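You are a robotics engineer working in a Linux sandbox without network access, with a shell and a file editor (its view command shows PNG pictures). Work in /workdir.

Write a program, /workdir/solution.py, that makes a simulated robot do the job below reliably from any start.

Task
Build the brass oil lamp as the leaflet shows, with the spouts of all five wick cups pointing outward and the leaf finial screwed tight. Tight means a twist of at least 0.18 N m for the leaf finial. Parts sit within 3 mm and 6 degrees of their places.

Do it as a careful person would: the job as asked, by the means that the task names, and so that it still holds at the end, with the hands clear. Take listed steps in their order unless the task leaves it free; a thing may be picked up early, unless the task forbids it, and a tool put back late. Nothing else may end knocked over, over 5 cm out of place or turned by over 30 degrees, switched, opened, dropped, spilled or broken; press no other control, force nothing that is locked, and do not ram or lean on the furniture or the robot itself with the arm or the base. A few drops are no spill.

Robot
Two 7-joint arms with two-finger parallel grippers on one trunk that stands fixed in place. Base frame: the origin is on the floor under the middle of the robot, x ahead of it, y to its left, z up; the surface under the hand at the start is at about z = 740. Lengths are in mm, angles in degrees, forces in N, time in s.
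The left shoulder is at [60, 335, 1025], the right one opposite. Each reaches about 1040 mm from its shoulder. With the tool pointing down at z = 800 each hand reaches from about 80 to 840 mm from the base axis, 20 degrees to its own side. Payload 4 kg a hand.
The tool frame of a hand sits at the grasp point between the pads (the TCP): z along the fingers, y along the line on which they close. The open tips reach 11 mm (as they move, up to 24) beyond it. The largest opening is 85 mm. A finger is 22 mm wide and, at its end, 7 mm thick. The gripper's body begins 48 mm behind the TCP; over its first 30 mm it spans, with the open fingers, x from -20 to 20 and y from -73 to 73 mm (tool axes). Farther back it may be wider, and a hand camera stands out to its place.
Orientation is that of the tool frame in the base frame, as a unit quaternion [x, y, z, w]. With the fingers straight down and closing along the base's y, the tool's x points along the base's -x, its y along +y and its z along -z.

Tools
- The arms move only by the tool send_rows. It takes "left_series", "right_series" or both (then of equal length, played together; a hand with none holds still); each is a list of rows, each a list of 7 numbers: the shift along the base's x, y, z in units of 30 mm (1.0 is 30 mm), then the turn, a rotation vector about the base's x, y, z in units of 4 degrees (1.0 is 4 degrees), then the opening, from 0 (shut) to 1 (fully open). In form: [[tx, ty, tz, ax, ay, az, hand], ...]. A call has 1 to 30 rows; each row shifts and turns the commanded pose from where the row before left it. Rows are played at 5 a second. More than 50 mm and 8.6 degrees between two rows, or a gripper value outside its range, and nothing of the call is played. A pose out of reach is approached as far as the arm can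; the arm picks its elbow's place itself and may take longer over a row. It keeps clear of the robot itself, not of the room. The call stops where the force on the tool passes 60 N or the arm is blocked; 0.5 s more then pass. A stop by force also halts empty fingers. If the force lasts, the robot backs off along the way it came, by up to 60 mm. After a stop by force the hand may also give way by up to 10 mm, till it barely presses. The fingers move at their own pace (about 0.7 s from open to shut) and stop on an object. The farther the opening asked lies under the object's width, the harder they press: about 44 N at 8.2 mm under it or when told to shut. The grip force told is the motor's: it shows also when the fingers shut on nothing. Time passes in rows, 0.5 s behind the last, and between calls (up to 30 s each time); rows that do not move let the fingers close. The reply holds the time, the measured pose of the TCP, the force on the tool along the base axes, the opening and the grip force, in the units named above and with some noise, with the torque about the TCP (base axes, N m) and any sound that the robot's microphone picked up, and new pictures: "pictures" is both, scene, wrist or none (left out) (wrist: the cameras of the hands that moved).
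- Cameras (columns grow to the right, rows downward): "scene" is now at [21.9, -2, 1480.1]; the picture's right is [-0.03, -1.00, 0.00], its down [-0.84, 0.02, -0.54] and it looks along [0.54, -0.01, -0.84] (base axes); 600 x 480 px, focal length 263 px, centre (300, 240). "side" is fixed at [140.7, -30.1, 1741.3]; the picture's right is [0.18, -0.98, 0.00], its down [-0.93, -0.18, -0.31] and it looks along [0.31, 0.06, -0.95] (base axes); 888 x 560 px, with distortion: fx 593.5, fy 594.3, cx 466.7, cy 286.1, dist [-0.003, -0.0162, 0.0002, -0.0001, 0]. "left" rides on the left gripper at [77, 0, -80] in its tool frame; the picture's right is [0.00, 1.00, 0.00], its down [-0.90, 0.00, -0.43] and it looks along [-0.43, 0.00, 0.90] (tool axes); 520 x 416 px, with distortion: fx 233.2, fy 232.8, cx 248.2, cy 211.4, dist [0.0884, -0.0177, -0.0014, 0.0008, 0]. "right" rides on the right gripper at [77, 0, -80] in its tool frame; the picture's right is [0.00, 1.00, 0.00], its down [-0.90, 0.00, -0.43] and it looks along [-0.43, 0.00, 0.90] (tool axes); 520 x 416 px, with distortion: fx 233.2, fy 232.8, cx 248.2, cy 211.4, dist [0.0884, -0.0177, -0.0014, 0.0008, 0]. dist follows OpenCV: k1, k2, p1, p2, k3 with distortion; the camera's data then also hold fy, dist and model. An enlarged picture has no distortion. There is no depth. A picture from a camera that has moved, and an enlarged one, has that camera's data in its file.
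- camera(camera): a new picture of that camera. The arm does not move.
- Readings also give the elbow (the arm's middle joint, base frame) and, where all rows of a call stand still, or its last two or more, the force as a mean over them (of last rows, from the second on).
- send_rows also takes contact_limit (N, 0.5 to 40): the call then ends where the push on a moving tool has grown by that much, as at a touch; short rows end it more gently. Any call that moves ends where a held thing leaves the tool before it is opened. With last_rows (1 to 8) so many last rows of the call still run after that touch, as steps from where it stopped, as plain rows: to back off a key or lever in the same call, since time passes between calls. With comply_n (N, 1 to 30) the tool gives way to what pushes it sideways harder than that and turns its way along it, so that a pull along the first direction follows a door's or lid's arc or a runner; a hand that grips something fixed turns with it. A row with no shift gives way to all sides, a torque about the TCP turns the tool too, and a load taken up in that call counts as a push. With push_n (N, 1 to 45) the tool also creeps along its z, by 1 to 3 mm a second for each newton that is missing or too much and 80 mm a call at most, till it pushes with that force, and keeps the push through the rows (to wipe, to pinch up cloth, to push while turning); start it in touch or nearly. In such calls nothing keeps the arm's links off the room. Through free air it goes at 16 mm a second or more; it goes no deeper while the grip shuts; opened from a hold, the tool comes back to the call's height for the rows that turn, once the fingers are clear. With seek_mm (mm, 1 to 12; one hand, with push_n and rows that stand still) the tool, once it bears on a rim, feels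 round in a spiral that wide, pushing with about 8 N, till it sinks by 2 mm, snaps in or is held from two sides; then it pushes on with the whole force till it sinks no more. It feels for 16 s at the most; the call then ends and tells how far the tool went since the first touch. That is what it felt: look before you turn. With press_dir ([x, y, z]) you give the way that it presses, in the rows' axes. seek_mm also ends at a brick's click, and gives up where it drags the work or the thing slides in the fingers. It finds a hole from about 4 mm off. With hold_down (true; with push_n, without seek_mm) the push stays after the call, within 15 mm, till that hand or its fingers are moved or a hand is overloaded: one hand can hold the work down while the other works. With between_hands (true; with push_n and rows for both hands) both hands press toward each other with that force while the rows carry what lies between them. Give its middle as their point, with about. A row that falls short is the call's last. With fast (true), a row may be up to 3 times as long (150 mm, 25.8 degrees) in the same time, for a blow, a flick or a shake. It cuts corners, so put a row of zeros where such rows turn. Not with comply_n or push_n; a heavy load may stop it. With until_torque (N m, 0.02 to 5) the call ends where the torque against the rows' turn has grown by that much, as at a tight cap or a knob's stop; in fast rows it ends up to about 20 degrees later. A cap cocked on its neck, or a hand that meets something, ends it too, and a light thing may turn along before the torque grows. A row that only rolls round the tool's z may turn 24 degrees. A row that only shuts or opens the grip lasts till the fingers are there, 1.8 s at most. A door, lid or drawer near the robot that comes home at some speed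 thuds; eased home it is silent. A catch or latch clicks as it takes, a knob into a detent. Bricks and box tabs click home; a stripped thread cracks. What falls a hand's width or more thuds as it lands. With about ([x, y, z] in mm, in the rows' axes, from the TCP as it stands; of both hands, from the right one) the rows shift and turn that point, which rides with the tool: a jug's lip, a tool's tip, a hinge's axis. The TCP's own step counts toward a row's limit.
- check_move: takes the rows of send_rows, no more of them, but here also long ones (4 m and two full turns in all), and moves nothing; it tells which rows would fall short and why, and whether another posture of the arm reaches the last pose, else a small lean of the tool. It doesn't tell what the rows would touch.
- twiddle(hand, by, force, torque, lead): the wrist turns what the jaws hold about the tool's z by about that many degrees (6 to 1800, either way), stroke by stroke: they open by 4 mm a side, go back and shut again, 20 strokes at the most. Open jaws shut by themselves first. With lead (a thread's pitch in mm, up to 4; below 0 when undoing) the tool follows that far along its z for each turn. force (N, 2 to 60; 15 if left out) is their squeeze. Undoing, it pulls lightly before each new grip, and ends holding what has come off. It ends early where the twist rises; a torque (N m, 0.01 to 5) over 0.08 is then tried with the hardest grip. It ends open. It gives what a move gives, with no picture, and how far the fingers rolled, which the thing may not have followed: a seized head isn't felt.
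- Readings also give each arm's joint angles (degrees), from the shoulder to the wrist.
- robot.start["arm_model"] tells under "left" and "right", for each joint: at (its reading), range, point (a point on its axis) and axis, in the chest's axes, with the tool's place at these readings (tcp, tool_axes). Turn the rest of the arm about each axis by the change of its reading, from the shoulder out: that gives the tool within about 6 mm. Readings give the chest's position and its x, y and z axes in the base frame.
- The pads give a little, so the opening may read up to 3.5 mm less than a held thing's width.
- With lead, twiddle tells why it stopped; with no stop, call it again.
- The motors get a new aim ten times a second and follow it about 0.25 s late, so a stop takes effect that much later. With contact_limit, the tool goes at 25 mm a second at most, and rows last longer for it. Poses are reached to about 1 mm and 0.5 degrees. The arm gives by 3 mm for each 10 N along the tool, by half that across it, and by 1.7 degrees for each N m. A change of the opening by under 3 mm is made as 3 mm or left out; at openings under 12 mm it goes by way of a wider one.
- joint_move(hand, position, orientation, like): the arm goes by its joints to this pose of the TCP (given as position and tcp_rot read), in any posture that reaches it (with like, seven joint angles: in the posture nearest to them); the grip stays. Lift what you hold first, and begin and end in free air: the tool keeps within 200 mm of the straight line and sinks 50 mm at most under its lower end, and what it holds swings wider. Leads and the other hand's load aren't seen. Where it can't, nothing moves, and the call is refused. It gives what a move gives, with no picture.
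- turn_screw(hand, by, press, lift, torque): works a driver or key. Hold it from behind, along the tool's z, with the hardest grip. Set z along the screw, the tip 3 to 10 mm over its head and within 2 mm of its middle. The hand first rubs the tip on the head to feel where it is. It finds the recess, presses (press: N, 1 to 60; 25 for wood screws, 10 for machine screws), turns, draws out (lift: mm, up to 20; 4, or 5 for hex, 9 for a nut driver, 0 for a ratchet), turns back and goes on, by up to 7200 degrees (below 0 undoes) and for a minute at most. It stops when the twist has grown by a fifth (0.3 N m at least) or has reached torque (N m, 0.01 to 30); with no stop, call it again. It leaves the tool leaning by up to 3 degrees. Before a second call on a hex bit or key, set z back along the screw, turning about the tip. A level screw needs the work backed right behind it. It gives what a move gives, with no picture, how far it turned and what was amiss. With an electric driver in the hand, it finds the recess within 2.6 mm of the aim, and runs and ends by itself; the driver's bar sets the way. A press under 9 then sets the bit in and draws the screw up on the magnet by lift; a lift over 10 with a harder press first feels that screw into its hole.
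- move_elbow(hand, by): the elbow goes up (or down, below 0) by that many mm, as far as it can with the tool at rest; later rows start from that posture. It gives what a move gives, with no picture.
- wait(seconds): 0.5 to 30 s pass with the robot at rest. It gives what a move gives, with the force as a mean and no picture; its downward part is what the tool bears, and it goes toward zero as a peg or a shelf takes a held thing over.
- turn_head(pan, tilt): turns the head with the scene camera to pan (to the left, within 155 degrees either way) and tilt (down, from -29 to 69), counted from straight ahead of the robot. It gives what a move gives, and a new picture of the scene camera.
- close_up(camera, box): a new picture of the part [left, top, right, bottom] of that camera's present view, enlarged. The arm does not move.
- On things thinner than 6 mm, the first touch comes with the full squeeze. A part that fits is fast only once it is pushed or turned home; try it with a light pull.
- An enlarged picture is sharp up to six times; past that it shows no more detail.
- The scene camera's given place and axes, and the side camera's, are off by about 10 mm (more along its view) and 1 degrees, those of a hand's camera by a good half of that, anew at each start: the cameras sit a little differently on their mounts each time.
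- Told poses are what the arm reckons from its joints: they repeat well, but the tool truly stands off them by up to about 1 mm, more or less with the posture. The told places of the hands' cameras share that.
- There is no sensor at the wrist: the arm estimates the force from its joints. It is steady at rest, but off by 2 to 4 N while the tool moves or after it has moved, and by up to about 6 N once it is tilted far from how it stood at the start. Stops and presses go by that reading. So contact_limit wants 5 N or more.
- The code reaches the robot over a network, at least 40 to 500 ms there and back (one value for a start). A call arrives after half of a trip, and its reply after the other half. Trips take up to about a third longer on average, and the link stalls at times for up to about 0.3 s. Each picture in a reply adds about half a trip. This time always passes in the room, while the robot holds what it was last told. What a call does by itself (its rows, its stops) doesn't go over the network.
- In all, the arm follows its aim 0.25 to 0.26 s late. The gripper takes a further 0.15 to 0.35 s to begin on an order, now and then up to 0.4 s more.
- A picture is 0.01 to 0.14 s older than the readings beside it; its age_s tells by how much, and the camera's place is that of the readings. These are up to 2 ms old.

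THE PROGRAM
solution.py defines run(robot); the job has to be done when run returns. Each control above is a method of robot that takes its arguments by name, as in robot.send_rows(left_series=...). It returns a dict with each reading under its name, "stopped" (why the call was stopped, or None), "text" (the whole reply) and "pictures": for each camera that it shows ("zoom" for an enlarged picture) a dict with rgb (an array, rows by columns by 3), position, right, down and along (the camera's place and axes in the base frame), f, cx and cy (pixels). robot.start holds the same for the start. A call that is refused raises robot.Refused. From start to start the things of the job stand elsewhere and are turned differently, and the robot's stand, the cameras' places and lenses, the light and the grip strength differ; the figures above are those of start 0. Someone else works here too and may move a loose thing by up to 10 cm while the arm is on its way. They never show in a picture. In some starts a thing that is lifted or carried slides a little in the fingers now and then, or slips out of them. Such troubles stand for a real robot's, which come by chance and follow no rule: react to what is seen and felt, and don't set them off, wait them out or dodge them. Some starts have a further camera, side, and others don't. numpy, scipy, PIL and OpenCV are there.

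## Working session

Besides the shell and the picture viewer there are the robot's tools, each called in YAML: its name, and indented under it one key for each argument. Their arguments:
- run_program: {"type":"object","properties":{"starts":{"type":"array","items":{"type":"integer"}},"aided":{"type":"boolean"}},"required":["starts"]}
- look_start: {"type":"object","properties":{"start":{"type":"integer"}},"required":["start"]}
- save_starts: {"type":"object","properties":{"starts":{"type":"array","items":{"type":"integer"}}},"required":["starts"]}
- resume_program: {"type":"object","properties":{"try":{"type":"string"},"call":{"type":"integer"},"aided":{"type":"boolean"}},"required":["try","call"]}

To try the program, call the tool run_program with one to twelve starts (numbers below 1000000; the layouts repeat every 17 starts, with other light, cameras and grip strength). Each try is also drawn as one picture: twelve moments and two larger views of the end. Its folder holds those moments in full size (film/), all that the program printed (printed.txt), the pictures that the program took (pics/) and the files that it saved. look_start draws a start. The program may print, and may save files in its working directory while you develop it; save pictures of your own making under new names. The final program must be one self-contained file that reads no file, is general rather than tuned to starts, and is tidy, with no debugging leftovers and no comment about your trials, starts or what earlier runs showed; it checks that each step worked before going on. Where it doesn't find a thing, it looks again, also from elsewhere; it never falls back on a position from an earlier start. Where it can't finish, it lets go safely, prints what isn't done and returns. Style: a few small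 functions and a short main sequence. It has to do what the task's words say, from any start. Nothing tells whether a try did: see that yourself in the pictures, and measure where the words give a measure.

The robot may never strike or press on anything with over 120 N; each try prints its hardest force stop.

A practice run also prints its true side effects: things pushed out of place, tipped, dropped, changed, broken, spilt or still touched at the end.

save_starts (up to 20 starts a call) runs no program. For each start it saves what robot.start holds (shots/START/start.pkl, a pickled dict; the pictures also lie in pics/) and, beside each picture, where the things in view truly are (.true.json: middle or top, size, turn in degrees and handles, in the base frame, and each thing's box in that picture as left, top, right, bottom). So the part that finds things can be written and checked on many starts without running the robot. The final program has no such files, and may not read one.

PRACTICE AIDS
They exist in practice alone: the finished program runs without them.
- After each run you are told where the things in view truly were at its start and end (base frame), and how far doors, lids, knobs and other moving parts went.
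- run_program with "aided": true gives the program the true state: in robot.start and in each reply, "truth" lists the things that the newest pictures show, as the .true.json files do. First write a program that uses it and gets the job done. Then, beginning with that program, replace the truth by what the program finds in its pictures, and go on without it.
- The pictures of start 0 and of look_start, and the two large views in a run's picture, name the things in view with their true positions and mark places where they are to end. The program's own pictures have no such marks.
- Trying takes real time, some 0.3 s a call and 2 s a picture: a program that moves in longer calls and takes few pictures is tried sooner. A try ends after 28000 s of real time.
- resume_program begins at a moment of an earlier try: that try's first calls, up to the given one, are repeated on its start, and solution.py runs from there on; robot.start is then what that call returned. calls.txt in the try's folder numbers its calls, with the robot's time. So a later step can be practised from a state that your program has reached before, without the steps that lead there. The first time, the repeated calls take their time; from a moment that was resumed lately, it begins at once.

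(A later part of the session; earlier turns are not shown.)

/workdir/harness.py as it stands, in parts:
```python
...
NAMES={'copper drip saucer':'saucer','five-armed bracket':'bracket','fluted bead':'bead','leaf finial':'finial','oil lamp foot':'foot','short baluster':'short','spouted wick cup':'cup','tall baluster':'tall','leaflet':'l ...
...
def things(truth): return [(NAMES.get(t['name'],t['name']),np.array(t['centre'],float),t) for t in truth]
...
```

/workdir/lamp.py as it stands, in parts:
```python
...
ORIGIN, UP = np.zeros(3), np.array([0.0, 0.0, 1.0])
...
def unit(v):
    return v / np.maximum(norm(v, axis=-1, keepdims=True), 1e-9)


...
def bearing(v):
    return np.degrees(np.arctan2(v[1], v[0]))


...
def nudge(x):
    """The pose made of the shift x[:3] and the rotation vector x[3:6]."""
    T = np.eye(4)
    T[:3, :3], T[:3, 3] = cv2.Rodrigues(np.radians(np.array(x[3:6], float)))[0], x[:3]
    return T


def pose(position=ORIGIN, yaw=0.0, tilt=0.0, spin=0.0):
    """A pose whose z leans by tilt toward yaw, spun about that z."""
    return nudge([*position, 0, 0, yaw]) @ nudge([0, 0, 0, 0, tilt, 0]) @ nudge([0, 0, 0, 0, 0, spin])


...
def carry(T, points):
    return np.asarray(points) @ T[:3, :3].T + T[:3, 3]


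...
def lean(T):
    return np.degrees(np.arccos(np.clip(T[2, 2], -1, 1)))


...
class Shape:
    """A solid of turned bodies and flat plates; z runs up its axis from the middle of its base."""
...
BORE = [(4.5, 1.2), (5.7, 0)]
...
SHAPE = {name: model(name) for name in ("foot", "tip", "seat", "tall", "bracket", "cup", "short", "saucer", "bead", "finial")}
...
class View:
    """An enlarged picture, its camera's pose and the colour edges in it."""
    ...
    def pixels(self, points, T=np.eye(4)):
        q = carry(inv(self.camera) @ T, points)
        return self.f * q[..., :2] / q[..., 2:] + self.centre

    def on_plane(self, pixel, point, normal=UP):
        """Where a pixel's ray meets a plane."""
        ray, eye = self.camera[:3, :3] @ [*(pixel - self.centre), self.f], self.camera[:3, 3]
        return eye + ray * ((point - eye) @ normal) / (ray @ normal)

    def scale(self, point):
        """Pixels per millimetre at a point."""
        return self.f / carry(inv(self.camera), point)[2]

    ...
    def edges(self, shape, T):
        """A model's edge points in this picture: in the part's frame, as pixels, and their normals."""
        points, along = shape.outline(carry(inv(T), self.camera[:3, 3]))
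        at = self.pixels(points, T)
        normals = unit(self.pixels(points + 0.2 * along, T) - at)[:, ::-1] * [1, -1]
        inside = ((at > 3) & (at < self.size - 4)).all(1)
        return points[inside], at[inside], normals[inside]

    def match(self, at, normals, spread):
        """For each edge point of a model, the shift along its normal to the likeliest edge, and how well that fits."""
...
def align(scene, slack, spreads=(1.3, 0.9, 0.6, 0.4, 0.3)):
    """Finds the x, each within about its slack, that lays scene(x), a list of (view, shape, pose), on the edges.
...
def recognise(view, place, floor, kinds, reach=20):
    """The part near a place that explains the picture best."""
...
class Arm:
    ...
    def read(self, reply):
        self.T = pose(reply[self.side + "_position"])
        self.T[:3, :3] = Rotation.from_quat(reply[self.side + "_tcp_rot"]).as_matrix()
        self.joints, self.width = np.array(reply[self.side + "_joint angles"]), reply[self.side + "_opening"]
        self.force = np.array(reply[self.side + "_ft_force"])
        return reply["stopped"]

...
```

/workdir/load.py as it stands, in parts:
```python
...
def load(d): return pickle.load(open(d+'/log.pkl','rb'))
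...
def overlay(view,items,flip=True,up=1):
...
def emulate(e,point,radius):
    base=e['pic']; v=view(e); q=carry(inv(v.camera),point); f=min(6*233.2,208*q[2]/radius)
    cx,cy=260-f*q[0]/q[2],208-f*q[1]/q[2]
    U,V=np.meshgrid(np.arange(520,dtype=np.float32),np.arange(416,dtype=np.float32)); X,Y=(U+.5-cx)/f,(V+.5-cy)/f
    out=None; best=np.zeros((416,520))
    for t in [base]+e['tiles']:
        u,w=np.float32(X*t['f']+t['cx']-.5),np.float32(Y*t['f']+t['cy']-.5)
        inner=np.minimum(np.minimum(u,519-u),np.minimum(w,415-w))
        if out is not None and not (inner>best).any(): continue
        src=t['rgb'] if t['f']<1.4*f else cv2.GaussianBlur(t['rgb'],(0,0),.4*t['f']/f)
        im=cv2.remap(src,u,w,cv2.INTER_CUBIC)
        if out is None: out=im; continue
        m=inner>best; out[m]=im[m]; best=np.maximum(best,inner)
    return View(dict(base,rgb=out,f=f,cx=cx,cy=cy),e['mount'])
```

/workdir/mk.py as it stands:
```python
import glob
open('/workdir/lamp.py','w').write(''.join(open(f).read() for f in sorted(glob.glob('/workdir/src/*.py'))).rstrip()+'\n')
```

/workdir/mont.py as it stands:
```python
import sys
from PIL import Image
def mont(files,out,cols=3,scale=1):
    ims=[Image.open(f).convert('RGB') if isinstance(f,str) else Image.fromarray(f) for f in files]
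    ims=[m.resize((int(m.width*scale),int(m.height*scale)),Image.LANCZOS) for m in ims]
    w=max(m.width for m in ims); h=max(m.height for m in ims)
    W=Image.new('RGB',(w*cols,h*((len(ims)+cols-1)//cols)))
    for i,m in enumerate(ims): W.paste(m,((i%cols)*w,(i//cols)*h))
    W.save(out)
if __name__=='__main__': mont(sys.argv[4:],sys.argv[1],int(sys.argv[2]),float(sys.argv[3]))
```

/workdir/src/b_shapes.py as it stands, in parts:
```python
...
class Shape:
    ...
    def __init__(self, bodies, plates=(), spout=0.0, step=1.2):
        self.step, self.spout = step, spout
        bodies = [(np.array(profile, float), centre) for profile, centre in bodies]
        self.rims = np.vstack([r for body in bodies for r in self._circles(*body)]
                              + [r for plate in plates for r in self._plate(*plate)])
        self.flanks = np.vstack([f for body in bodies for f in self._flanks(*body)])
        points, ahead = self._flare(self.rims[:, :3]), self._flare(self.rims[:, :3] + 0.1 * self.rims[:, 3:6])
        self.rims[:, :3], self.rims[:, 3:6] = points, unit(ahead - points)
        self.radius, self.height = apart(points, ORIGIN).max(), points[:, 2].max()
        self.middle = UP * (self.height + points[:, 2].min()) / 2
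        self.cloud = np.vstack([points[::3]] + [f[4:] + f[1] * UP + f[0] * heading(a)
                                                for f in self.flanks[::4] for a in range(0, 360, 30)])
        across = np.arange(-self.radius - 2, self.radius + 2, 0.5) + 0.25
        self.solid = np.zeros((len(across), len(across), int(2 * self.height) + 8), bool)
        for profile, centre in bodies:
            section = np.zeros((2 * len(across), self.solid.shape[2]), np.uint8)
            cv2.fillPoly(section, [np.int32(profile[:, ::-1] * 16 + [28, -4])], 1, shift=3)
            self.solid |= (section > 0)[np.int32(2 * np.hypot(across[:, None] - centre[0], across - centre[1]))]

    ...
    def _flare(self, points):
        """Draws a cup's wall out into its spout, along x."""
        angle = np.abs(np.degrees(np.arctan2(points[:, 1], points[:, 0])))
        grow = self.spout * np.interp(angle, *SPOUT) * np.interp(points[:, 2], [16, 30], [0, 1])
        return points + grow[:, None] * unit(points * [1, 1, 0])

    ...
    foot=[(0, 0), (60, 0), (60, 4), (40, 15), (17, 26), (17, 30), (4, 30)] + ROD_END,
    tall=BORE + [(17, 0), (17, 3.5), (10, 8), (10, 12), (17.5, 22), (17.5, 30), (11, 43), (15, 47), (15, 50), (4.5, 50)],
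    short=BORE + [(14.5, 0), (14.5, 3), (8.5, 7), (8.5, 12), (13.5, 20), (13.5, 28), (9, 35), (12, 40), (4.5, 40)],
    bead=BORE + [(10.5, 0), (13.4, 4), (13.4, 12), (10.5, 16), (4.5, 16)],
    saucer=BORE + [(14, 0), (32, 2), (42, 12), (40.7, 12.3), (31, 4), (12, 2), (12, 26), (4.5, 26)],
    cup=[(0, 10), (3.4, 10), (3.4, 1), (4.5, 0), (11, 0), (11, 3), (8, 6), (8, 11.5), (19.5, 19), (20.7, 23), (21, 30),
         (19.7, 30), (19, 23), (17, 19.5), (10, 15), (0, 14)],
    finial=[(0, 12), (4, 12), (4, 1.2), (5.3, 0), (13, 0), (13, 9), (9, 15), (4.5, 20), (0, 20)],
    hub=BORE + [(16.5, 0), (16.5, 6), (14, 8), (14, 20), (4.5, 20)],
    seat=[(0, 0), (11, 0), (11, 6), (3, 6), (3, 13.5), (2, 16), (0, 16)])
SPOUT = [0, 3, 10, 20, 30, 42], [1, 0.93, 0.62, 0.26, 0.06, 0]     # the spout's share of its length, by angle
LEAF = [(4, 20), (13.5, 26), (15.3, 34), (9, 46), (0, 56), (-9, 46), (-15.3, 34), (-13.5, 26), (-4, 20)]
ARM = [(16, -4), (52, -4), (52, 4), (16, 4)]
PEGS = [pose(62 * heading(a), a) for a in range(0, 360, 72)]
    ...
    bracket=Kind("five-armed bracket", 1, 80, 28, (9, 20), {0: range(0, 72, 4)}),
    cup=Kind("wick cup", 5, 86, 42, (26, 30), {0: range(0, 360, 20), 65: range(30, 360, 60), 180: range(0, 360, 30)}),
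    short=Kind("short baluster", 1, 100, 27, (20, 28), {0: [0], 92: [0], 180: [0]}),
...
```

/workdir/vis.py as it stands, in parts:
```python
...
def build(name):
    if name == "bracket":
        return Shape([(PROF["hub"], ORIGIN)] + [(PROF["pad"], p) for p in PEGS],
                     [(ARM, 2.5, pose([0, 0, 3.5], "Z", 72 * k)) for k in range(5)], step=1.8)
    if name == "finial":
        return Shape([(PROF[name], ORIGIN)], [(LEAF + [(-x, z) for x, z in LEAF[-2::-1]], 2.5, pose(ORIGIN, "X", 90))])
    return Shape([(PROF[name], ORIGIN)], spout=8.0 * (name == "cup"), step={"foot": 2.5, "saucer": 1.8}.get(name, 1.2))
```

```bash
cd /workdir; python3 - <<'E'
s=open('load.py').read()
s=s.replace("""        if out is None: out=im; continue
""","""        if out is None: out=im; ref=im.astype(float); continue
        ok=(inner>3)&(ref.max(2)<200)&(im.max(2)<200)
        if ok.sum()>200: im=np.uint8(np.clip(im*(ref[ok].mean()/im[ok].mean()),0,255))
""")
s+='''
def truth_pose(k,c,t):
    """rough pose from truth (lean direction unknown for slight tilts)"""
    T=pose(c,t['yaw']-90,t['tilt'],90 if k=='finial' else 0)
    if k=='cup' and t['tilt']==0: T=T@pose([-4,0,0])
    return T@pose(-SHAPE[k].middle)
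def side(v,T,w,z0,z1,s=10,shape=None):
    C,A=v.camera[:3,3],v.camera[:3,:3]; O,ax=T[:3,3],T[:3,2]; u=unit(np.cross(ax,C-O))
    K=np.array([[v.f,0,v.centre[0]],[0,v.f,v.centre[1]],[0,0,1]]); M=K@A.T@np.c_[u/s,-ax/s,O-u*w+ax*z1-C]
    im=cv2.warpPerspective(np.uint8(v.rgb),M,(int(2*w*s),int((z1-z0)*s)),flags=cv2.WARP_INVERSE_MAP|cv2.INTER_CUBIC)
    if shape is not None:
        p,at,n=v.edges(shape,T); q=np.c_[at,np.ones(len(at))]@inv(M).T
        for a in q[:,:2]/q[:,2:]: cv2.circle(im,tuple(np.int32(a*8)),10,(0,255,255),-1,shift=3)
    for z in range(0,int(z1),5): cv2.putText(im,'-%d'%z,(0,int((z1-z)*s)+4),0,.4,(255,255,255),1)
    return im
X={'left':np.array([0.45,4.85,-7.15,-0.16,-0.67,-0.33]),'right':np.array([1.55,-2.2,-6.08,0.29,0.37,0.43])}
def near(i):
    global NL
    if 'NL' not in globals(): NL=pickle.load(open('runs/007_start0/log.pkl','rb'))
    return View(NL[i],nudge(X[NL[i]['hand']]))
def multi(views,k,T,slack=(3,3,1.5,3,3,5)):
    x,f=align(lambda x:[(v,SHAPE[k],T@nudge(x)) for v in views],slack); return T@nudge(x),[round(a.mean(),2) for a in f]
'''
open('load.py','w').write(s)
E
cat > ref.py <<'E'
from load import *
def tiles(n,kind,tilt=None):
    L=load(glob.glob(f'runs/01[12]_start{n}')[0]); strips=[e for e in L['log'] if 'tiles' in e]
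    for k,c,t in harness.things(L['truth']):
        if k==kind and(tilt is None or t['tilt']>tilt):
            e=min(strips,key=lambda e:abs(carry(inv(L['board']),e['point'])[1]-carry(inv(L['board']),c)[1]))
            v=emulate(e,c,60); return v,recognise(v,c,740 if t['foot_top_z'][0]<745 else 750,[kind]).T
def data():
    D=[]
    for k,idx,T in (('tall',[0,3],pose([403,192,750])),('cup',[6,9,12],None),('bead',[15],pose([451,112,750])),('short',[18,21],None),('bracket',[24,27,30,33],None),('finial',[39,42,45],None),('saucer',[48,51,54],pose([625,-230,750])),('foot',[36,57,60,63,66],pose([382,-72,750]))):
        vs=[near(i) for i in idx]
        if T is None:
            v=vs[-1] if k=='cup' else vs[0]; c=v.on_plane(v.size/2,762*UP); T=recognise(v,c,740 if k=='short' else 750,[k]).T
        D.append((k,vs,T))
    for n,k,t in((24,'tall',45),(21,'tall',45),(26,'tall',45),(19,'short',45),(27,'short',45),(18,'cup',45),(21,'cup',45)):
        v,T=tiles(n,k,t); D.append((k,[v],T))
    for i in (73,):
        p=NL_(i); v=near(i); D.append(('cup',[v],pose(p['hp']+p['hR'][:,2]*42)))
    return D
def NL_(i):
    import load; return load.NL[i]
if __name__=='__main__':
    D=data(); pickle.dump(D,open('ref.pkl','wb'))
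E
python3 ref.py; cat > ref2.py <<'E'
from load import *
import sys
D=pickle.load(open('ref.pkl','rb')); ims=[]
for i,j,w,z0,z1,s in eval(sys.argv[1]):
    k,vs,T=D[i]; T,f=multi(vs,k,T,(3,3,1.5,3,3,5) if i!=15 else (3,3,3,3,3,60)); print(i,k,f,T[:3,3].round(1),round(lean(T),1))
    ims.append(side(vs[j],T,w,z0,z1,s,SHAPE[k]))
mont(ims,'pics/m.png',int(sys.argv[2]),1)
E
python3 ref2.py "[(8,0,22,-4,54,10),(9,0,22,-4,54,10),(10,0,22,-4,54,10),(0,0,22,-12,62,8),(3,0,22,-4,54,10),(3,1,22,-4,54,10),(11,0,22,-4,54,10),(2,0,22,-10,28,10)]" 4
```

```text
8 tall [np.float64(0.51)] [672.1  -9.8 756.1] 89.9
9 tall [np.float64(0.44)] [529.4 480.9 755.7] 90.5
10 tall [np.float64(0.57)] [575.2 113.3 757.1] 90.0
0 tall [np.float64(0.69), np.float64(0.8)] [402.6 191.  750.4] 0.2
3 short [np.float64(0.62), np.float64(0.52)] [327.1 213.5 754.7] 93.8
3 short [np.float64(0.62), np.float64(0.52)] [327.1 213.5 754.7] 93.8
11 short [np.float64(0.61)] [495.8 461.4 754.3] 91.9
2 bead [np.float64(0.9)] [450.8 111.9 750.4] 0.3
```

View /workdir/pics/m.png

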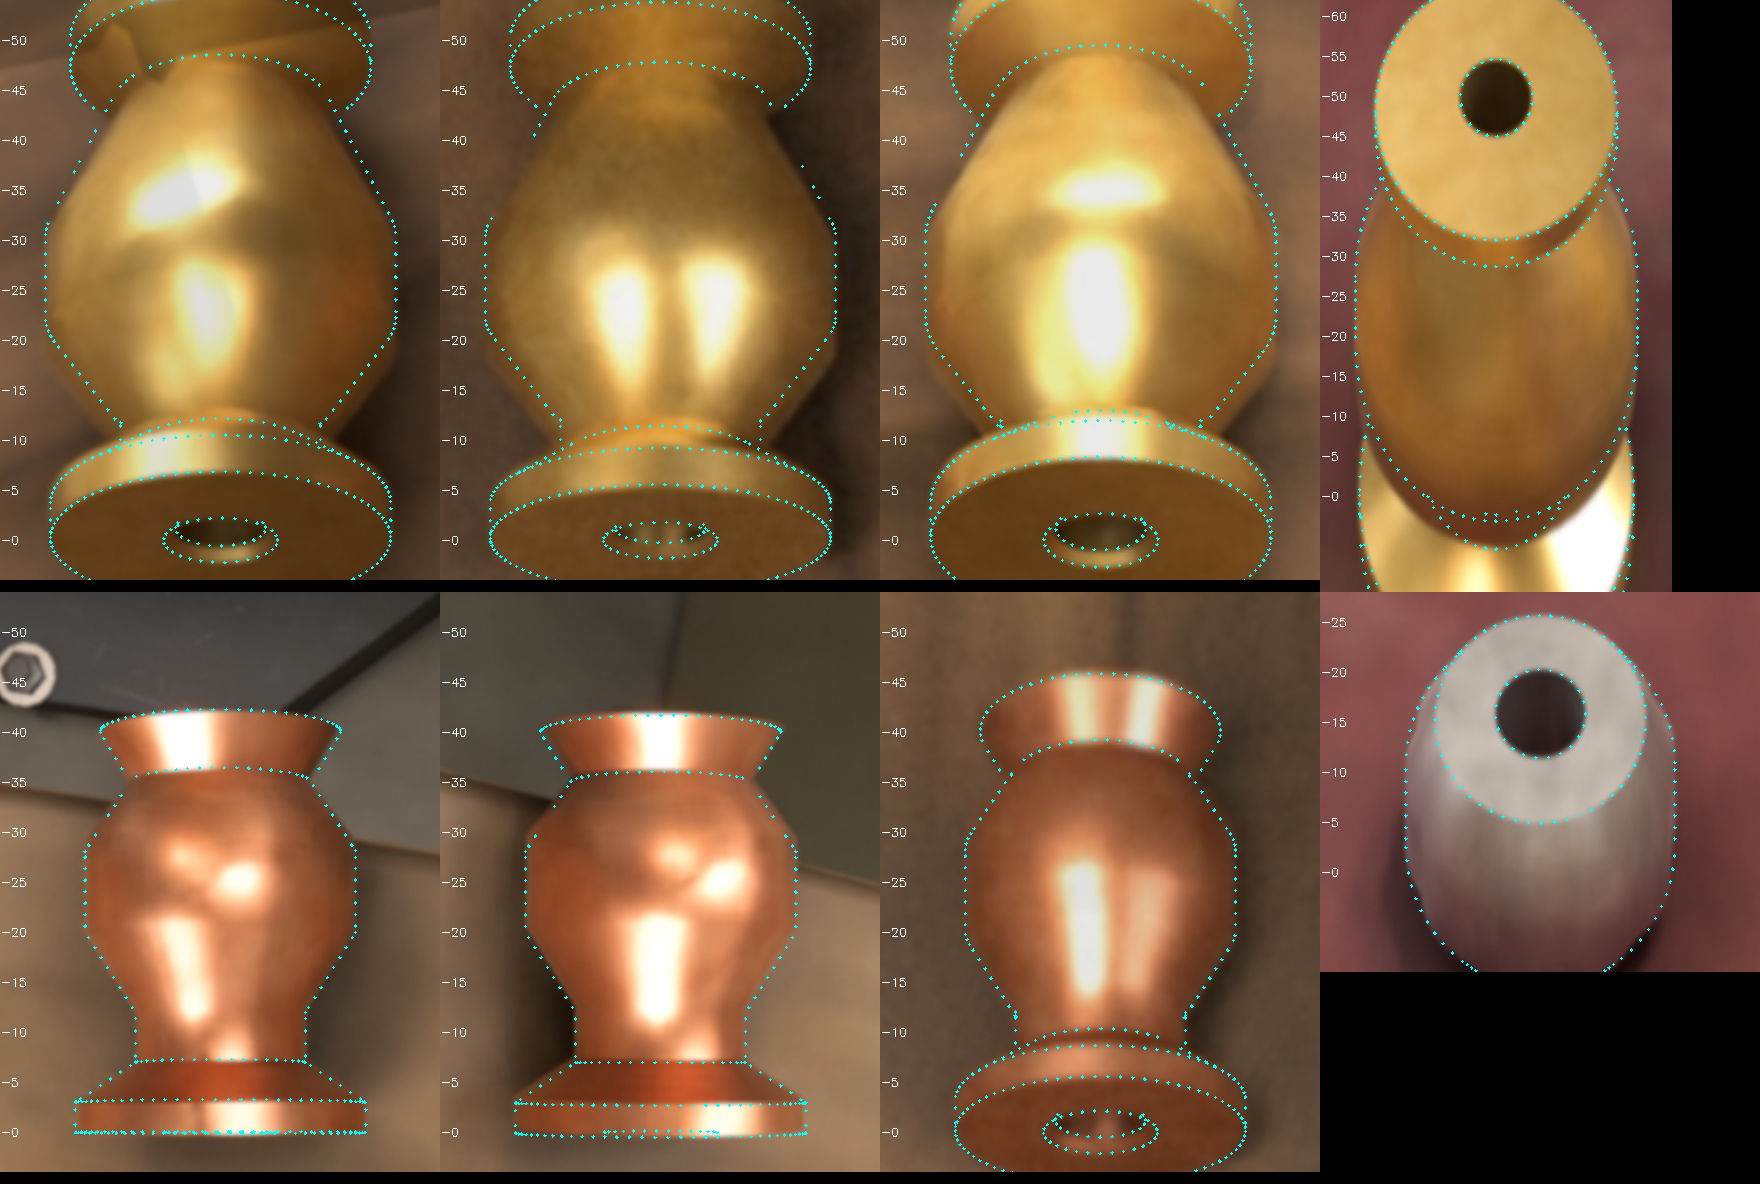

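```bash
cd /workdir; cat > ref3.py <<'E'
from load import *
import sys,lamp
from scipy.spatial import cKDTree
D=pickle.load(open('ref.pkl','rb'))
def tune(kind,build,p0,slack=1.0,rounds=(1,.7,.5,.4,.3,.3)):
    p=np.array(p0,float); inst=[[vs,T] for k,vs,T in D if k==kind]; 
    for sp in rounds:
        S=build(p); SHAPE[kind]=S
        for it in inst: it[1]=align(lambda x:[(v,S,it[1]@nudge(x)) for v in it[0]],(2,2,1.5,3,3,10),(sp,))[0].tolist() and it[1]@nudge(align(lambda x:[(v,S,it[1]@nudge(x)) for v in it[0]],(2,2,1.5,3,3,10),(sp,sp))[0])
        obs=[]
        for n,(vs,T) in enumerate(inst):
            for v in vs:
                pts,at,nr=v.edges(S,T); sc=v.scale(carry(T,S.middle)); sh,f=v.match(at,nr,max(sp*sc,1.2)); obs.append((n,v,pts,at,nr,sc,sh,f))
        e=np.concatenate([-o[6]/o[5] for o in obs]); w=np.concatenate([o[7] for o in obs]); J=[]
        for i in range(len(p)):
            q=p.copy(); q[i]+=.15; S2=build(q); col=[]
            for n,v,pts,at,nr,sc,sh,f in obs:
                p2,a2,n2=v.edges(S2,inst[n][1]); d,j=cKDTree(p2).query(pts); c=((a2[j]-at)*nr).sum(1)/sc/.15
                col.append(np.where((d<1.3)&(abs((n2[j]*nr).sum(1))>.95),np.clip(c,-1.3,1.3),0))
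            J.append(np.concatenate(col))
        for m in range(len(inst)):
            for d in np.eye(6):
                J.append(np.concatenate([((v.pixels(pts,inst[n][1]@nudge(.01*d))-at)*nr).sum(1)/sc/.01*(n==m) for n,v,pts,at,nr,sc,sh,f in obs]))
        J=np.array(J); pr=np.r_[np.full(len(p),slack**-2),np.tile([.3,.3,.5,.1,.1,.05],len(inst))]; W=J*w/sp**2
        dx=-np.linalg.solve(W@J.T+np.diag(pr),W@e+pr*np.r_[p-p0,np.zeros(6*len(inst))]); p+=1.2*dx[:len(p)]
        for m in range(len(inst)): inst[m][1]=inst[m][1]@nudge(1.2*dx[len(p)+6*m:][:6])
    print(kind,p.round(2).tolist(),'fit',[round(float(o[7].mean()),2) for o in obs],'sd',np.sqrt(np.diag(inv(W@J.T+np.diag(pr))))[:len(p)].round(2).tolist()); return p
def turned(fn,**k): return lambda p:Shape([(fn(*p),ORIGIN)],**k)
if __name__=='__main__':
    tune('tall',turned(lambda a,b,c,d,e,f,g,h,i,j,k,l,m,n:BORE+[(a,0),(a,b),(c,d),(e,f),(g,h),(i,j),(k,l),(m,n),(m,50),(4.5,50)]),[17,3.5,10,8,10,10.5,17.5,20,17,30,9.5,43,15,47])
    tune('short',turned(lambda a,b,c,d,e,f,g,h,i,j,k,l,m:BORE+[(a,0),(a,b),(c,d),(e,f),(g,h),(i,j),(k,l),(m,40),(4.5,40)]),[14.5,3,8.5,7,8.5,12,13.5,20,13.5,29,9,35,12])
    tune('bead',turned(lambda a,b,c,d:BORE+[(a,0),(b,c),(b,16-c),(a,16),(d,16)]),[10.5,13.4,4,4.5])
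E
time python3 ref3.py; python3 ref2.py "[(1,0,32,-8,38,7),(1,1,32,-12,48,7),(15,0,32,-6,36,7),(13,0,32,-6,36,7),(14,0,32,-6,36,7),(5,0,22,-4,60,8),(5,1,22,-4,60,8),(5,2,22,-4,60,8)]" 4
```

```text
tall [16.99, 4.13, 9.58, 7.69, 10.86, 10.07, 17.49, 19.15, 17.43, 29.1, 9.42, 42.79, 14.98, 46.96] fit [0.83, 0.79, 0.69, 0.56, 0.75] sd [0.02, 0.04, 0.18, 0.1, 0.59, 0.82, 0.04, 0.12, 0.05, 0.15, 0.12, 0.13, 0.02, 0.05]
short [14.37, 3.14, 8.35, 6.99, 8.53, 11.95, 13.45, 19.96, 13.38, 29.05, 8.8, 34.87, 11.96] fit [0.61, 0.68, 0.62, 0.72] sd [0.05, 0.04, 0.1, 0.05, 0.1, 0.24, 0.07, 0.19, 0.08, 0.18, 0.09, 0.06, 0.06]
bead [10.52, 13.4, 4.15, 4.46] fit [0.9] sd [0.1, 0.1, 0.18, 0.09]
1 cup [np.float64(0.4), np.float64(0.64), np.float64(0.87)] [473.9 168.1 748.1] 0.1
1 cup [np.float64(0.4), np.float64(0.64), np.float64(0.87)] [473.9 168.1 748.1] 0.1
15 cup [np.float64(0.35)] [ 449.4 -105.9 1037.1] 3.6
13 cup [np.float64(0.63)] [ 325.3 -272.1  724.1] 64.3
14 cup [np.float64(0.61)] [ 690.5 -258.8  730.8] 64.1
5 finial [np.float64(0.56), np.float64(0.64), np.float64(0.5)] [ 476.8 -245.6  765.2] 102.9
5 finial [np.float64(0.56), np.float64(0.64), np.float64(0.5)] [ 476.8 -245.6  765.2] 102.9
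5 finial [np.float64(0.56), np.float64(0.64), np.float64(0.5)] [ 476.8 -245.6  765.2] 102.9
real	0m2.947s
user	0m3.959s
sys	0m0.159s
```

View /workdir/pics/m.png

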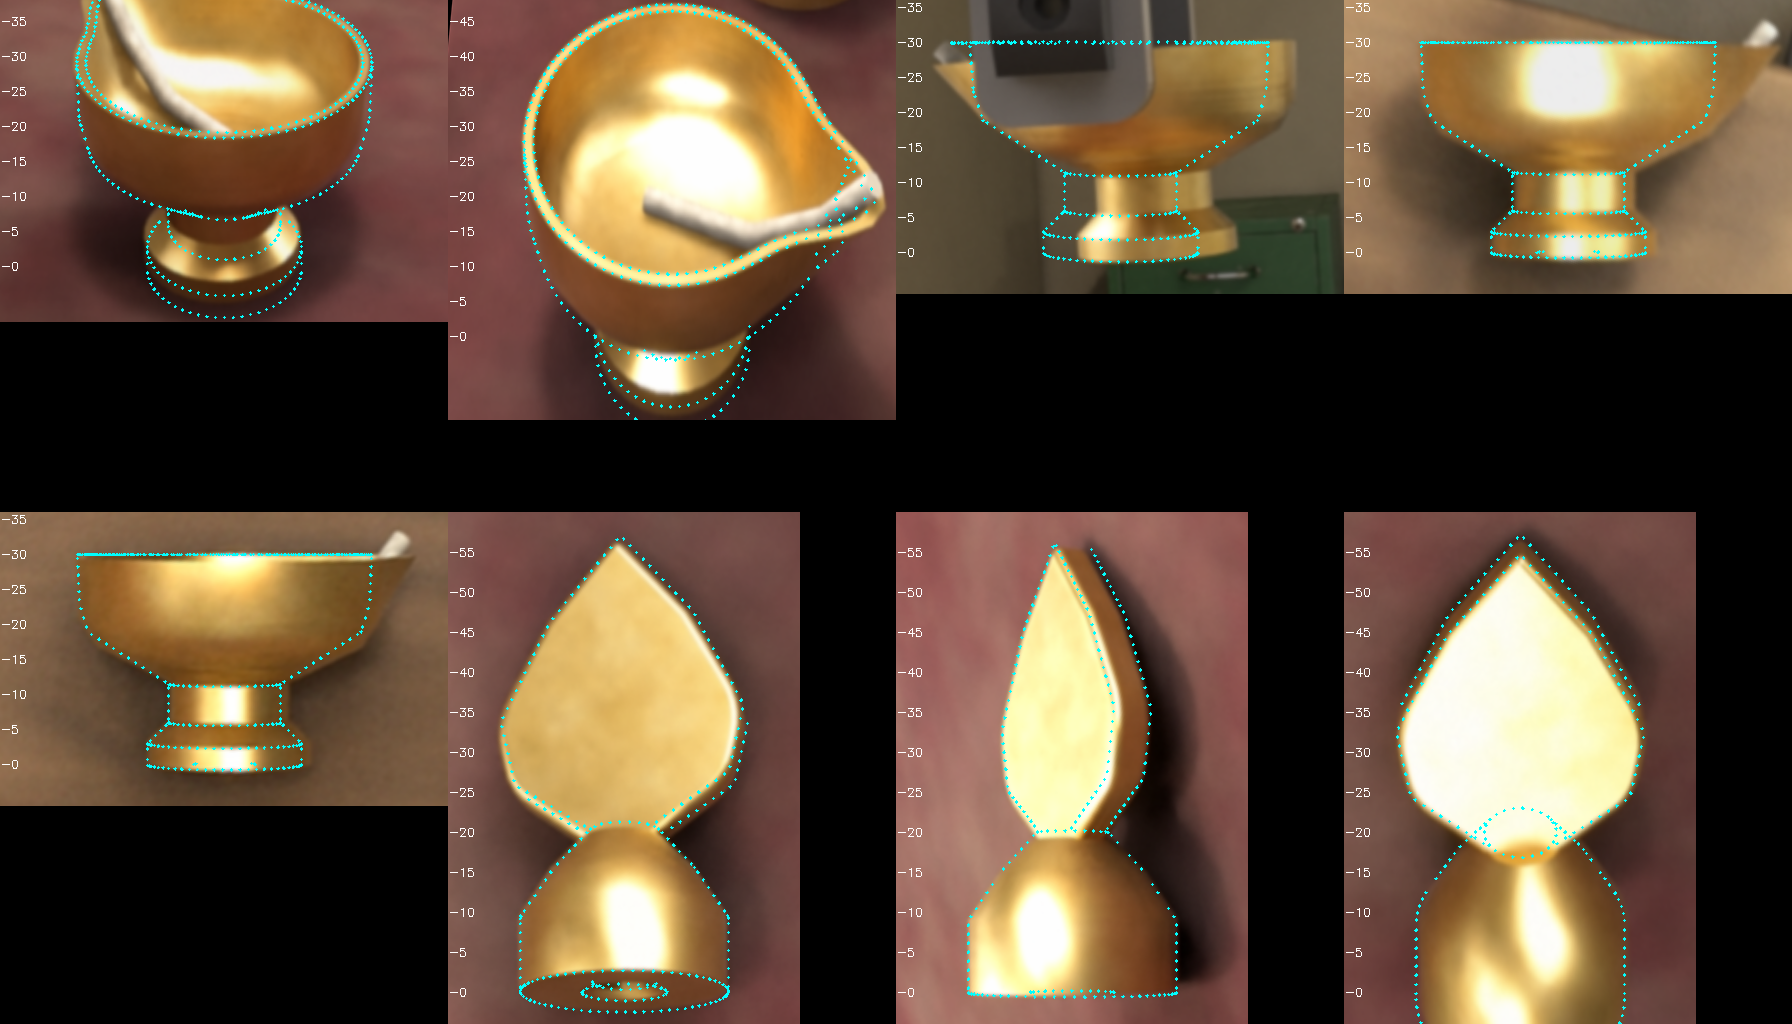

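```bash
cd /workdir; python3 - <<'E'
s=open('src/b_shapes.py').read()
s=s.replace("""        points, ahead = self._flare(""","""        if spout:
            self.rims = np.vstack([self.rims] + [[r, 0, z, dr, 0, dz, 0.5 * dz, 0.8, -0.4, 0.5 * dz, -0.8, -0.4, 0]
                                                 for r, z, dr, dz in self.flanks[self.flanks[:, 1] > 16, :4]])
        points, ahead = self._flare(""")
s=s.replace("np.interp(points[:, 2], [16, 30], [0, 1])","np.interp(points[:, 2], SPOUT_Z, [0, 1])")
s=s.replace("LEAF = [","SPOUT_Z = [14, 28]\nLEAF = [")
s=s.replace("tall=BORE + [(17, 0), (17, 3.5), (10, 8), (10, 12), (17.5, 22), (17.5, 30), (11, 43), (15, 47), (15, 50), (4.5, 50)]","tall=BORE + [(17, 0), (17, 4), (9.5, 8), (17.5, 19), (17.5, 29), (9.5, 43), (15, 47), (15, 50), (4.5, 50)]")
s=s.replace("(8.5, 12), (13.5, 20), (13.5, 28), (9, 35)","(8.5, 12), (13.5, 20), (13.5, 29), (8.8, 35)")
s=s.replace("""(11, 3), (8, 6), (8, 11.5), (19.5, 19), (20.7, 23), (21, 30),
         (19.7, 30), (19, 23), (17, 19.5), (10, 15), (0, 14)]""","""(11.5, 2.5), (8.5, 5), (8.5, 11), (19, 17), (20.7, 21), (21, 28),
         (19.7, 28), (19.4, 21), (17.5, 17.5), (10, 14), (0, 13)]""").replace("(4.5, 0), (11, 0), (11.5","(4.5, 0), (11.5, 0), (11.5")
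s=s.replace("65: range(30, 360, 60)","65: range(15, 360, 30)")
open('src/b_shapes.py','w').write(s)
s=open('ref.py').read()
s=s.replace("(21,'cup',45)):","(21,'cup',45),(22,'cup',45),(29,'cup',45),(30,'cup',45),(31,'cup',45),(42,'cup',45)):").replace("    for i in (73,):","    for i in ():")
s=s.replace("if k==kind and(tilt is None or t['tilt']>tilt):","if k==kind and(tilt is None or t['tilt']>tilt):\n            print(n,t['tilt'],t['yaw'],t['foot_top_z'])")
open('ref.py','w').write(s)
E
python3 mk.py; python3 ref.py; cat > t.py <<'E'
from ref3 import *
def cup(a,b,c,d,e,f,g,h,i,j,H,k,sp,z0,s1,s2,s3,s4):
    lamp.SPOUT=[0,3,10,20,30,42],[1,s1,s2,s3,s4,0]; lamp.SPOUT_Z=[z0,H]
    return Shape([([(0,10),(3.4,10),(3.4,1),(4.5,0),(a,0),(a,b),(c,d),(c,e),(f,g),(h,i),(j,H),(k,H),(19.4,21),(17.5,17.5),(10,14),(0,13)],ORIGIN)],spout=sp)
p0=np.array([11.5,2.5,8.5,5,11,19,17,20.7,21,21,28,19.7,8,14,.93*8,.62*8,.26*8,.06*8])
p=tune('cup',lambda p:cup(*p[:14],*(p[14:]/8)),p0); print((p[14:]/8).round(2)); SHAPE['cup']=cup(*p[:14],*(p[14:]/8))
ims=[]
for k,vs,T in D:
    if k=='cup':
        T,f=multi(vs,k,T); print(np.round(f,2),T[:3,3].round(1),lean(T).round(1),'spin',bearing(-T[2,:3]).round(), carry(T,SHAPE[k].cloud)[:,2].min().round(1))
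        ims+=[side(v,T,33,-8,44,6,SHAPE[k]) for v in vs]
mont(ims,'pics/m.png',5,1)
E
python3 t.py
```

```text
24 90 -108.0 [733.0, 779.0]
21 90 170.0 [733.0, 779.0]
26 90 -92.0 [733.0, 779.0]
19 92 7.0 [733.0, 772.0]
27 92 10.0 [733.0, 772.0]
18 65 -127.0 [723.0, 786.0]
21 63 47.0 [721.0, 787.0]
22 65 -63.0 [723.0, 786.0]
cup [11.06, 3.1, 8.04, 6.08, 11.09, 18.12, 16.13, 20.11, 20.05, 21.08, 28.03, 19.68, 7.92, 13.36, 8.61, 5.55, 1.94, 0.35] fit [0.59, 0.79, 0.88, 0.72, 0.72, 0.28] sd [0.04, 0.05, 0.06, 0.06, 0.06, 0.12, 0.12, 0.11, 0.28, 0.02, 0.05, 0.02, 0.23, 0.66, 0.3, 0.21, 0.13, 0.09]
[1.08 0.69 0.24 0.04]
[0.59 0.78 0.88] [473.9 168.2 750.1] 0.2 spin -117.0 750.0
[0.75] [ 336.5 -270.7  751.7] 64.2 spin 30.0 740.8
[0.71] [ 682.5 -256.2  750.4] 62.7 spin -159.0 740.7
[0.34] [ 445.8  -97.7 1037.8] 0.4 spin 32.0 1037.8Traceback (most recent call last):
  File "/workdir/ref.py", line 24, in <module>
    D=data(); pickle.dump(D,open('ref.pkl','wb'))
  File "/workdir/ref.py", line 17, in data
    v,T=tiles(n,k,t); D.append((k,[v],T))
    ^^^
TypeError: cannot unpack non-iterable NoneType object
```

View /workdir/pics/m.png

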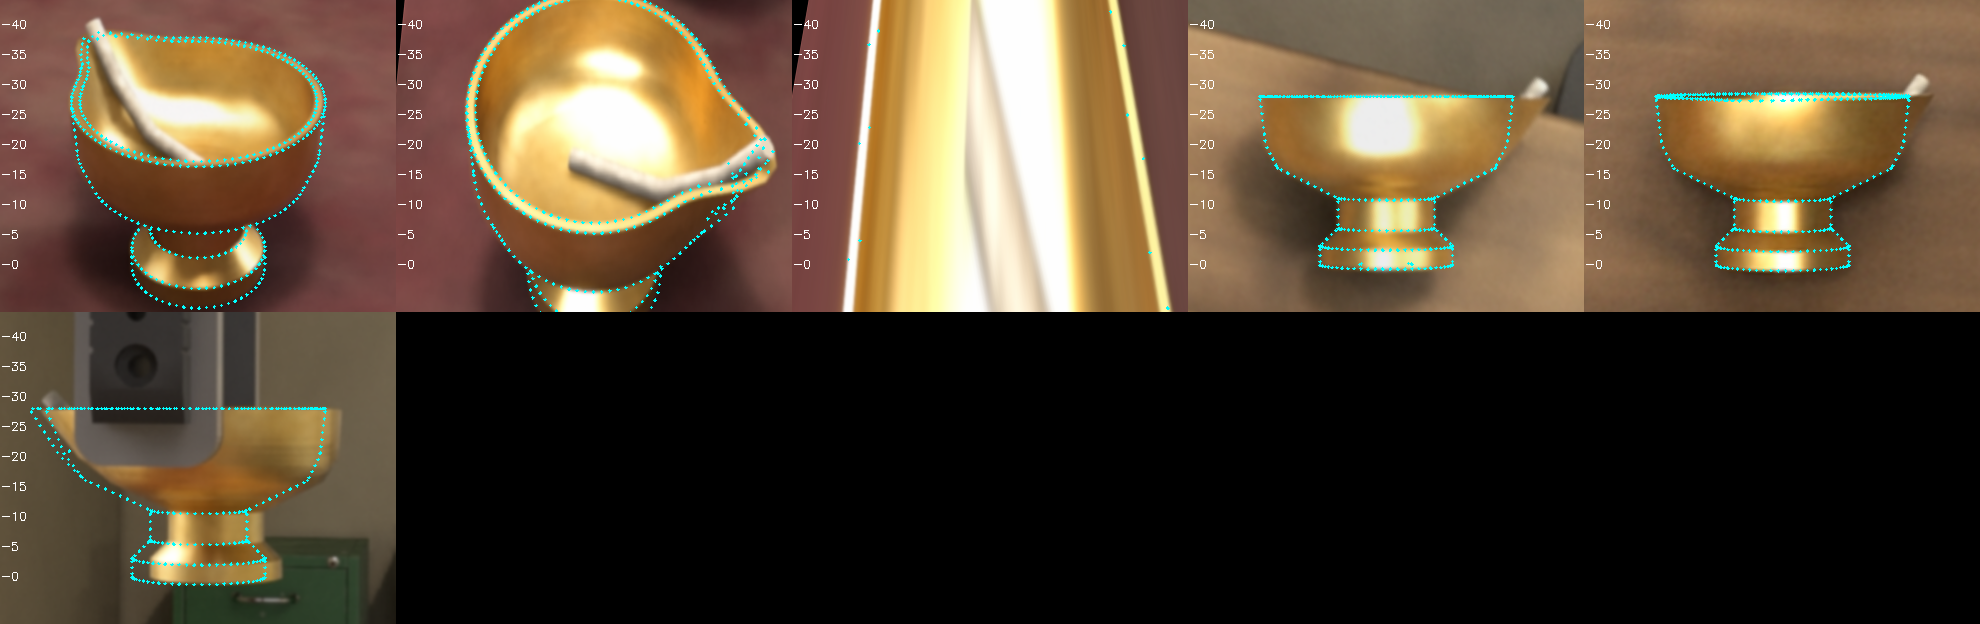

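```bash
cd /workdir; python3 - <<'E'
s=open('src/b_shapes.py').read()
a=s.index("    cup=[(0, 10)"); b=s.index("    finial=[(0, 12)")
s=s[:a]+"""    cup=[(0, 10), (3.4, 10), (3.4, 1), (4.5, 0), (11, 0), (11, 3), (8, 6), (8, 11), (18, 16), (20.1, 20), (21, 28),
         (19.7, 28), (18.8, 20), (17, 17), (8, 13), (0, 13)],
"""+s[b:]
s=s.replace("SPOUT_Z = [14, 28]\n","").replace("SPOUT_Z","[13.5, 28]").replace("[1, 0.93, 0.62, 0.26, 0.06, 0]","[1, 1, 0.69, 0.24, 0.04, 0]").replace("(26, 30), {0: range(0, 360, 20)","(22, 28), {0: range(0, 360, 20)")
open('src/b_shapes.py','w').write(s)
s=open('ref.py').read().replace("(29,'cup',45),","(27,'cup',45),(32,'cup',45),")
open('ref.py','w').write(s)
E
python3 mk.py; python3 ref.py >/dev/null; python3 - <<'E'
import json,glob,harness
for s in range(17):
    th={}
    for f in sorted(glob.glob(f'shots/{s}/pics/*.true.json')):
        for t in json.load(open(f))['things']: th[(t['name'],tuple(t['centre']))]=t
    print(s,[(harness.NAMES[t['name']],t['tilt']) for t in th.values() if t['tilt']>2])
from load import *
for k,vs,T in pickle.load(open('ref.pkl','rb')):
    if k=='cup': T,f=multi(vs,k,T); print(np.round(f,2),lean(T).round(1),'spin',bearing(-T[2,:3]).round(), carry(T,SHAPE[k].cloud)[:,2].min().round(1))
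E
cat > t.py <<'E'
from ref3 import *
D[:]=[(k,vs,T) for k,vs,T in D]
def br(a,b,c,d,e,f,g,h,i,j,w,z0,z1):
    return Shape([(BORE+[(a,0),(a,b),(c,d),(c,20),(4.5,20)],ORIGIN)]+[([(0,0),(e,0),(e,f),(g,f),(g,h),(i,j),(0,j)],peg[:3,3]) for peg in PEGS],[([(a-.5,-w),(62.5-e-.5,-w),(62.5-e-.5,w),(a-.5,w)],(z1-z0)/2,pose((z0+z1)/2*UP,t)) for t in range(0,360,72)],step=1.8)
tune('bracket',lambda p:br(*p),[16.5,6,14,8,11,6,3,13.5,2,16,4,1,6]); 
tune('saucer',turned(lambda a,b,c,d,e,f,g,h,i,j,k:BORE+[(a,0),(b,c),(d,e),(f,g),(h,i),(j,k),(j,26),(4.5,26)],step=1.8),[14,32,2,42,12,40.7,12.3,31,4,12,2])
tune('foot',turned(lambda a,b,c,d,e,f,g,h,i,j:[(0,0),(a,0),(a,b),(c,d),(e,f),(g,30),(h,30),(h,i),(j,194),(0,194)],step=2.5),[60,4,40,15,17,26,17,4,192.2,2.8])
tune('finial',lambda p:Shape([([(0,12),(4,12),(4,1.2),(5.3,0),(p[0],0),(p[0],p[1]),p[2:4],p[4:6],(0,p[5])],ORIGIN)],[([p[6:8],p[8:10],p[10:12],p[12:14],(0,56)]+[p[i:i+2]*[-1,1] for i in(12,10,8,6)],p[14],nudge([0,0,0,90,0,0]))]),[13,9,9,15,4.5,20,4,20,13.5,26,15.3,34,9,46,2.5])
ims=[]
for k,vs,T in D:
    if k in('bracket','saucer','foot'):
        T,f=multi(vs,k,T); print(k,np.round(f,2),T[:3,3].round(1),lean(T).round(1))
        ims+=[overlay(v,[(SHAPE[k],T)]) for v in vs]
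mont(ims,'pics/m.png',4,.95)
E
python3 t.py
```

```text
0 [('short', 92), ('finial', 103)]
1 [('bead', 35), ('cup', 65), ('cup', 65), ('finial', 101)]
2 [('short', 92), ('bead', 180), ('finial', 91)]
3 [('finial', 95)]
4 [('tall', 90), ('cup', 63), ('finial', 95)]
5 [('saucer', 16), ('cup', 65), ('finial', 102)]
6 [('tall', 90), ('finial', 91)]
7 [('tall', 90), ('saucer', 22), ('bead', 36), ('finial', 102)]
8 [('cup', 65), ('finial', 103)]
9 [('tall', 90), ('short', 92), ('finial', 102)]
10 [('short', 92), ('cup', 65), ('cup', 65), ('finial', 91)]
11 [('tall', 90), ('cup', 62), ('cup', 65), ('finial', 101)]
12 [('finial', 103)]
13 [('cup', 65), ('cup', 65), ('finial', 102)]
14 [('bracket', 7), ('saucer', 18), ('cup', 65), ('finial', 91)]
15 [('short', 92), ('cup', 65), ('finial', 103)]
16 [('short', 92), ('cup', 66), ('finial', 103)]
[0.59 0.79 0.86] 0.2 spin -121.0 750.1
[0.71] 64.3 spin 46.0 743.0
[0.67] 64.1 spin 72.0 747.8
[0.56] 63.8 spin 135.0 735.9
[0.67] 63.3 spin -106.0 743.8
[0.66] 64.6 spin 46.0 740.1
[0.7] 64.3 spin -114.0 741.8
[0.59] 65.8 spin -16.0 737.8
[0.74] 65.4 spin -44.0 741.5
bracket [15.88, 5.85, 13.49, 8.22, 10.73, 4.57, 2.89, 13.67, 1.57, 14.88, 3.66, 0.75, 4.31] fit [0.66, 0.59, 0.61, 0.61] sd [0.03, 0.06, 0.02, 0.07, 0.01, 0.04, 0.02, 0.1, 0.08, 0.09, 0.01, 0.05, 0.04]
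saucer [14.0, 35.6, 3.79, 42.03, 12.89, 40.7, 13.63, 31.0, 4.0, 11.96, 1.31] fit [0.84, 0.79, 0.81] sd [1.0, 0.25, 0.16, 0.02, 0.05, 0.02, 0.05, 1.0, 1.0, 0.03, 0.09]
foot [59.92, 4.89, 40.76, 15.3, 16.8, 26.03, 16.97, 3.9, 192.61, 2.81] fit [0.7, 0.71, 0.77, 0.15, 0.88] sd [0.02, 0.04, 0.86, 0.44, 0.08, 0.1, 0.05, 0.02, 0.29, 0.12]
finial [12.95, 9.1, 9.07, 15.08, 4.86, 19.07, 4.63, 19.15, 13.4, 25.63, 15.01, 34.13, 8.91, 45.46, 2.01] fit [0.69, 0.79, 0.53] sd [0.05, 0.2, 0.38, 0.47, 0.12, 0.07, 0.81, 0.6, 0.14, 0.17, 0.1, 0.21, 0.27, 0.38, 0.04]
bracket [0.66 0.59 0.61 0.61] [645.7 225.  750.1] 0.1
saucer [0.84 0.79 0.81] [ 624.7 -229.9  750.2] 0.3
foot [0.69 0.71 0.77 0.15 0.88] [382.  -72.3 750.4] 0.2
```

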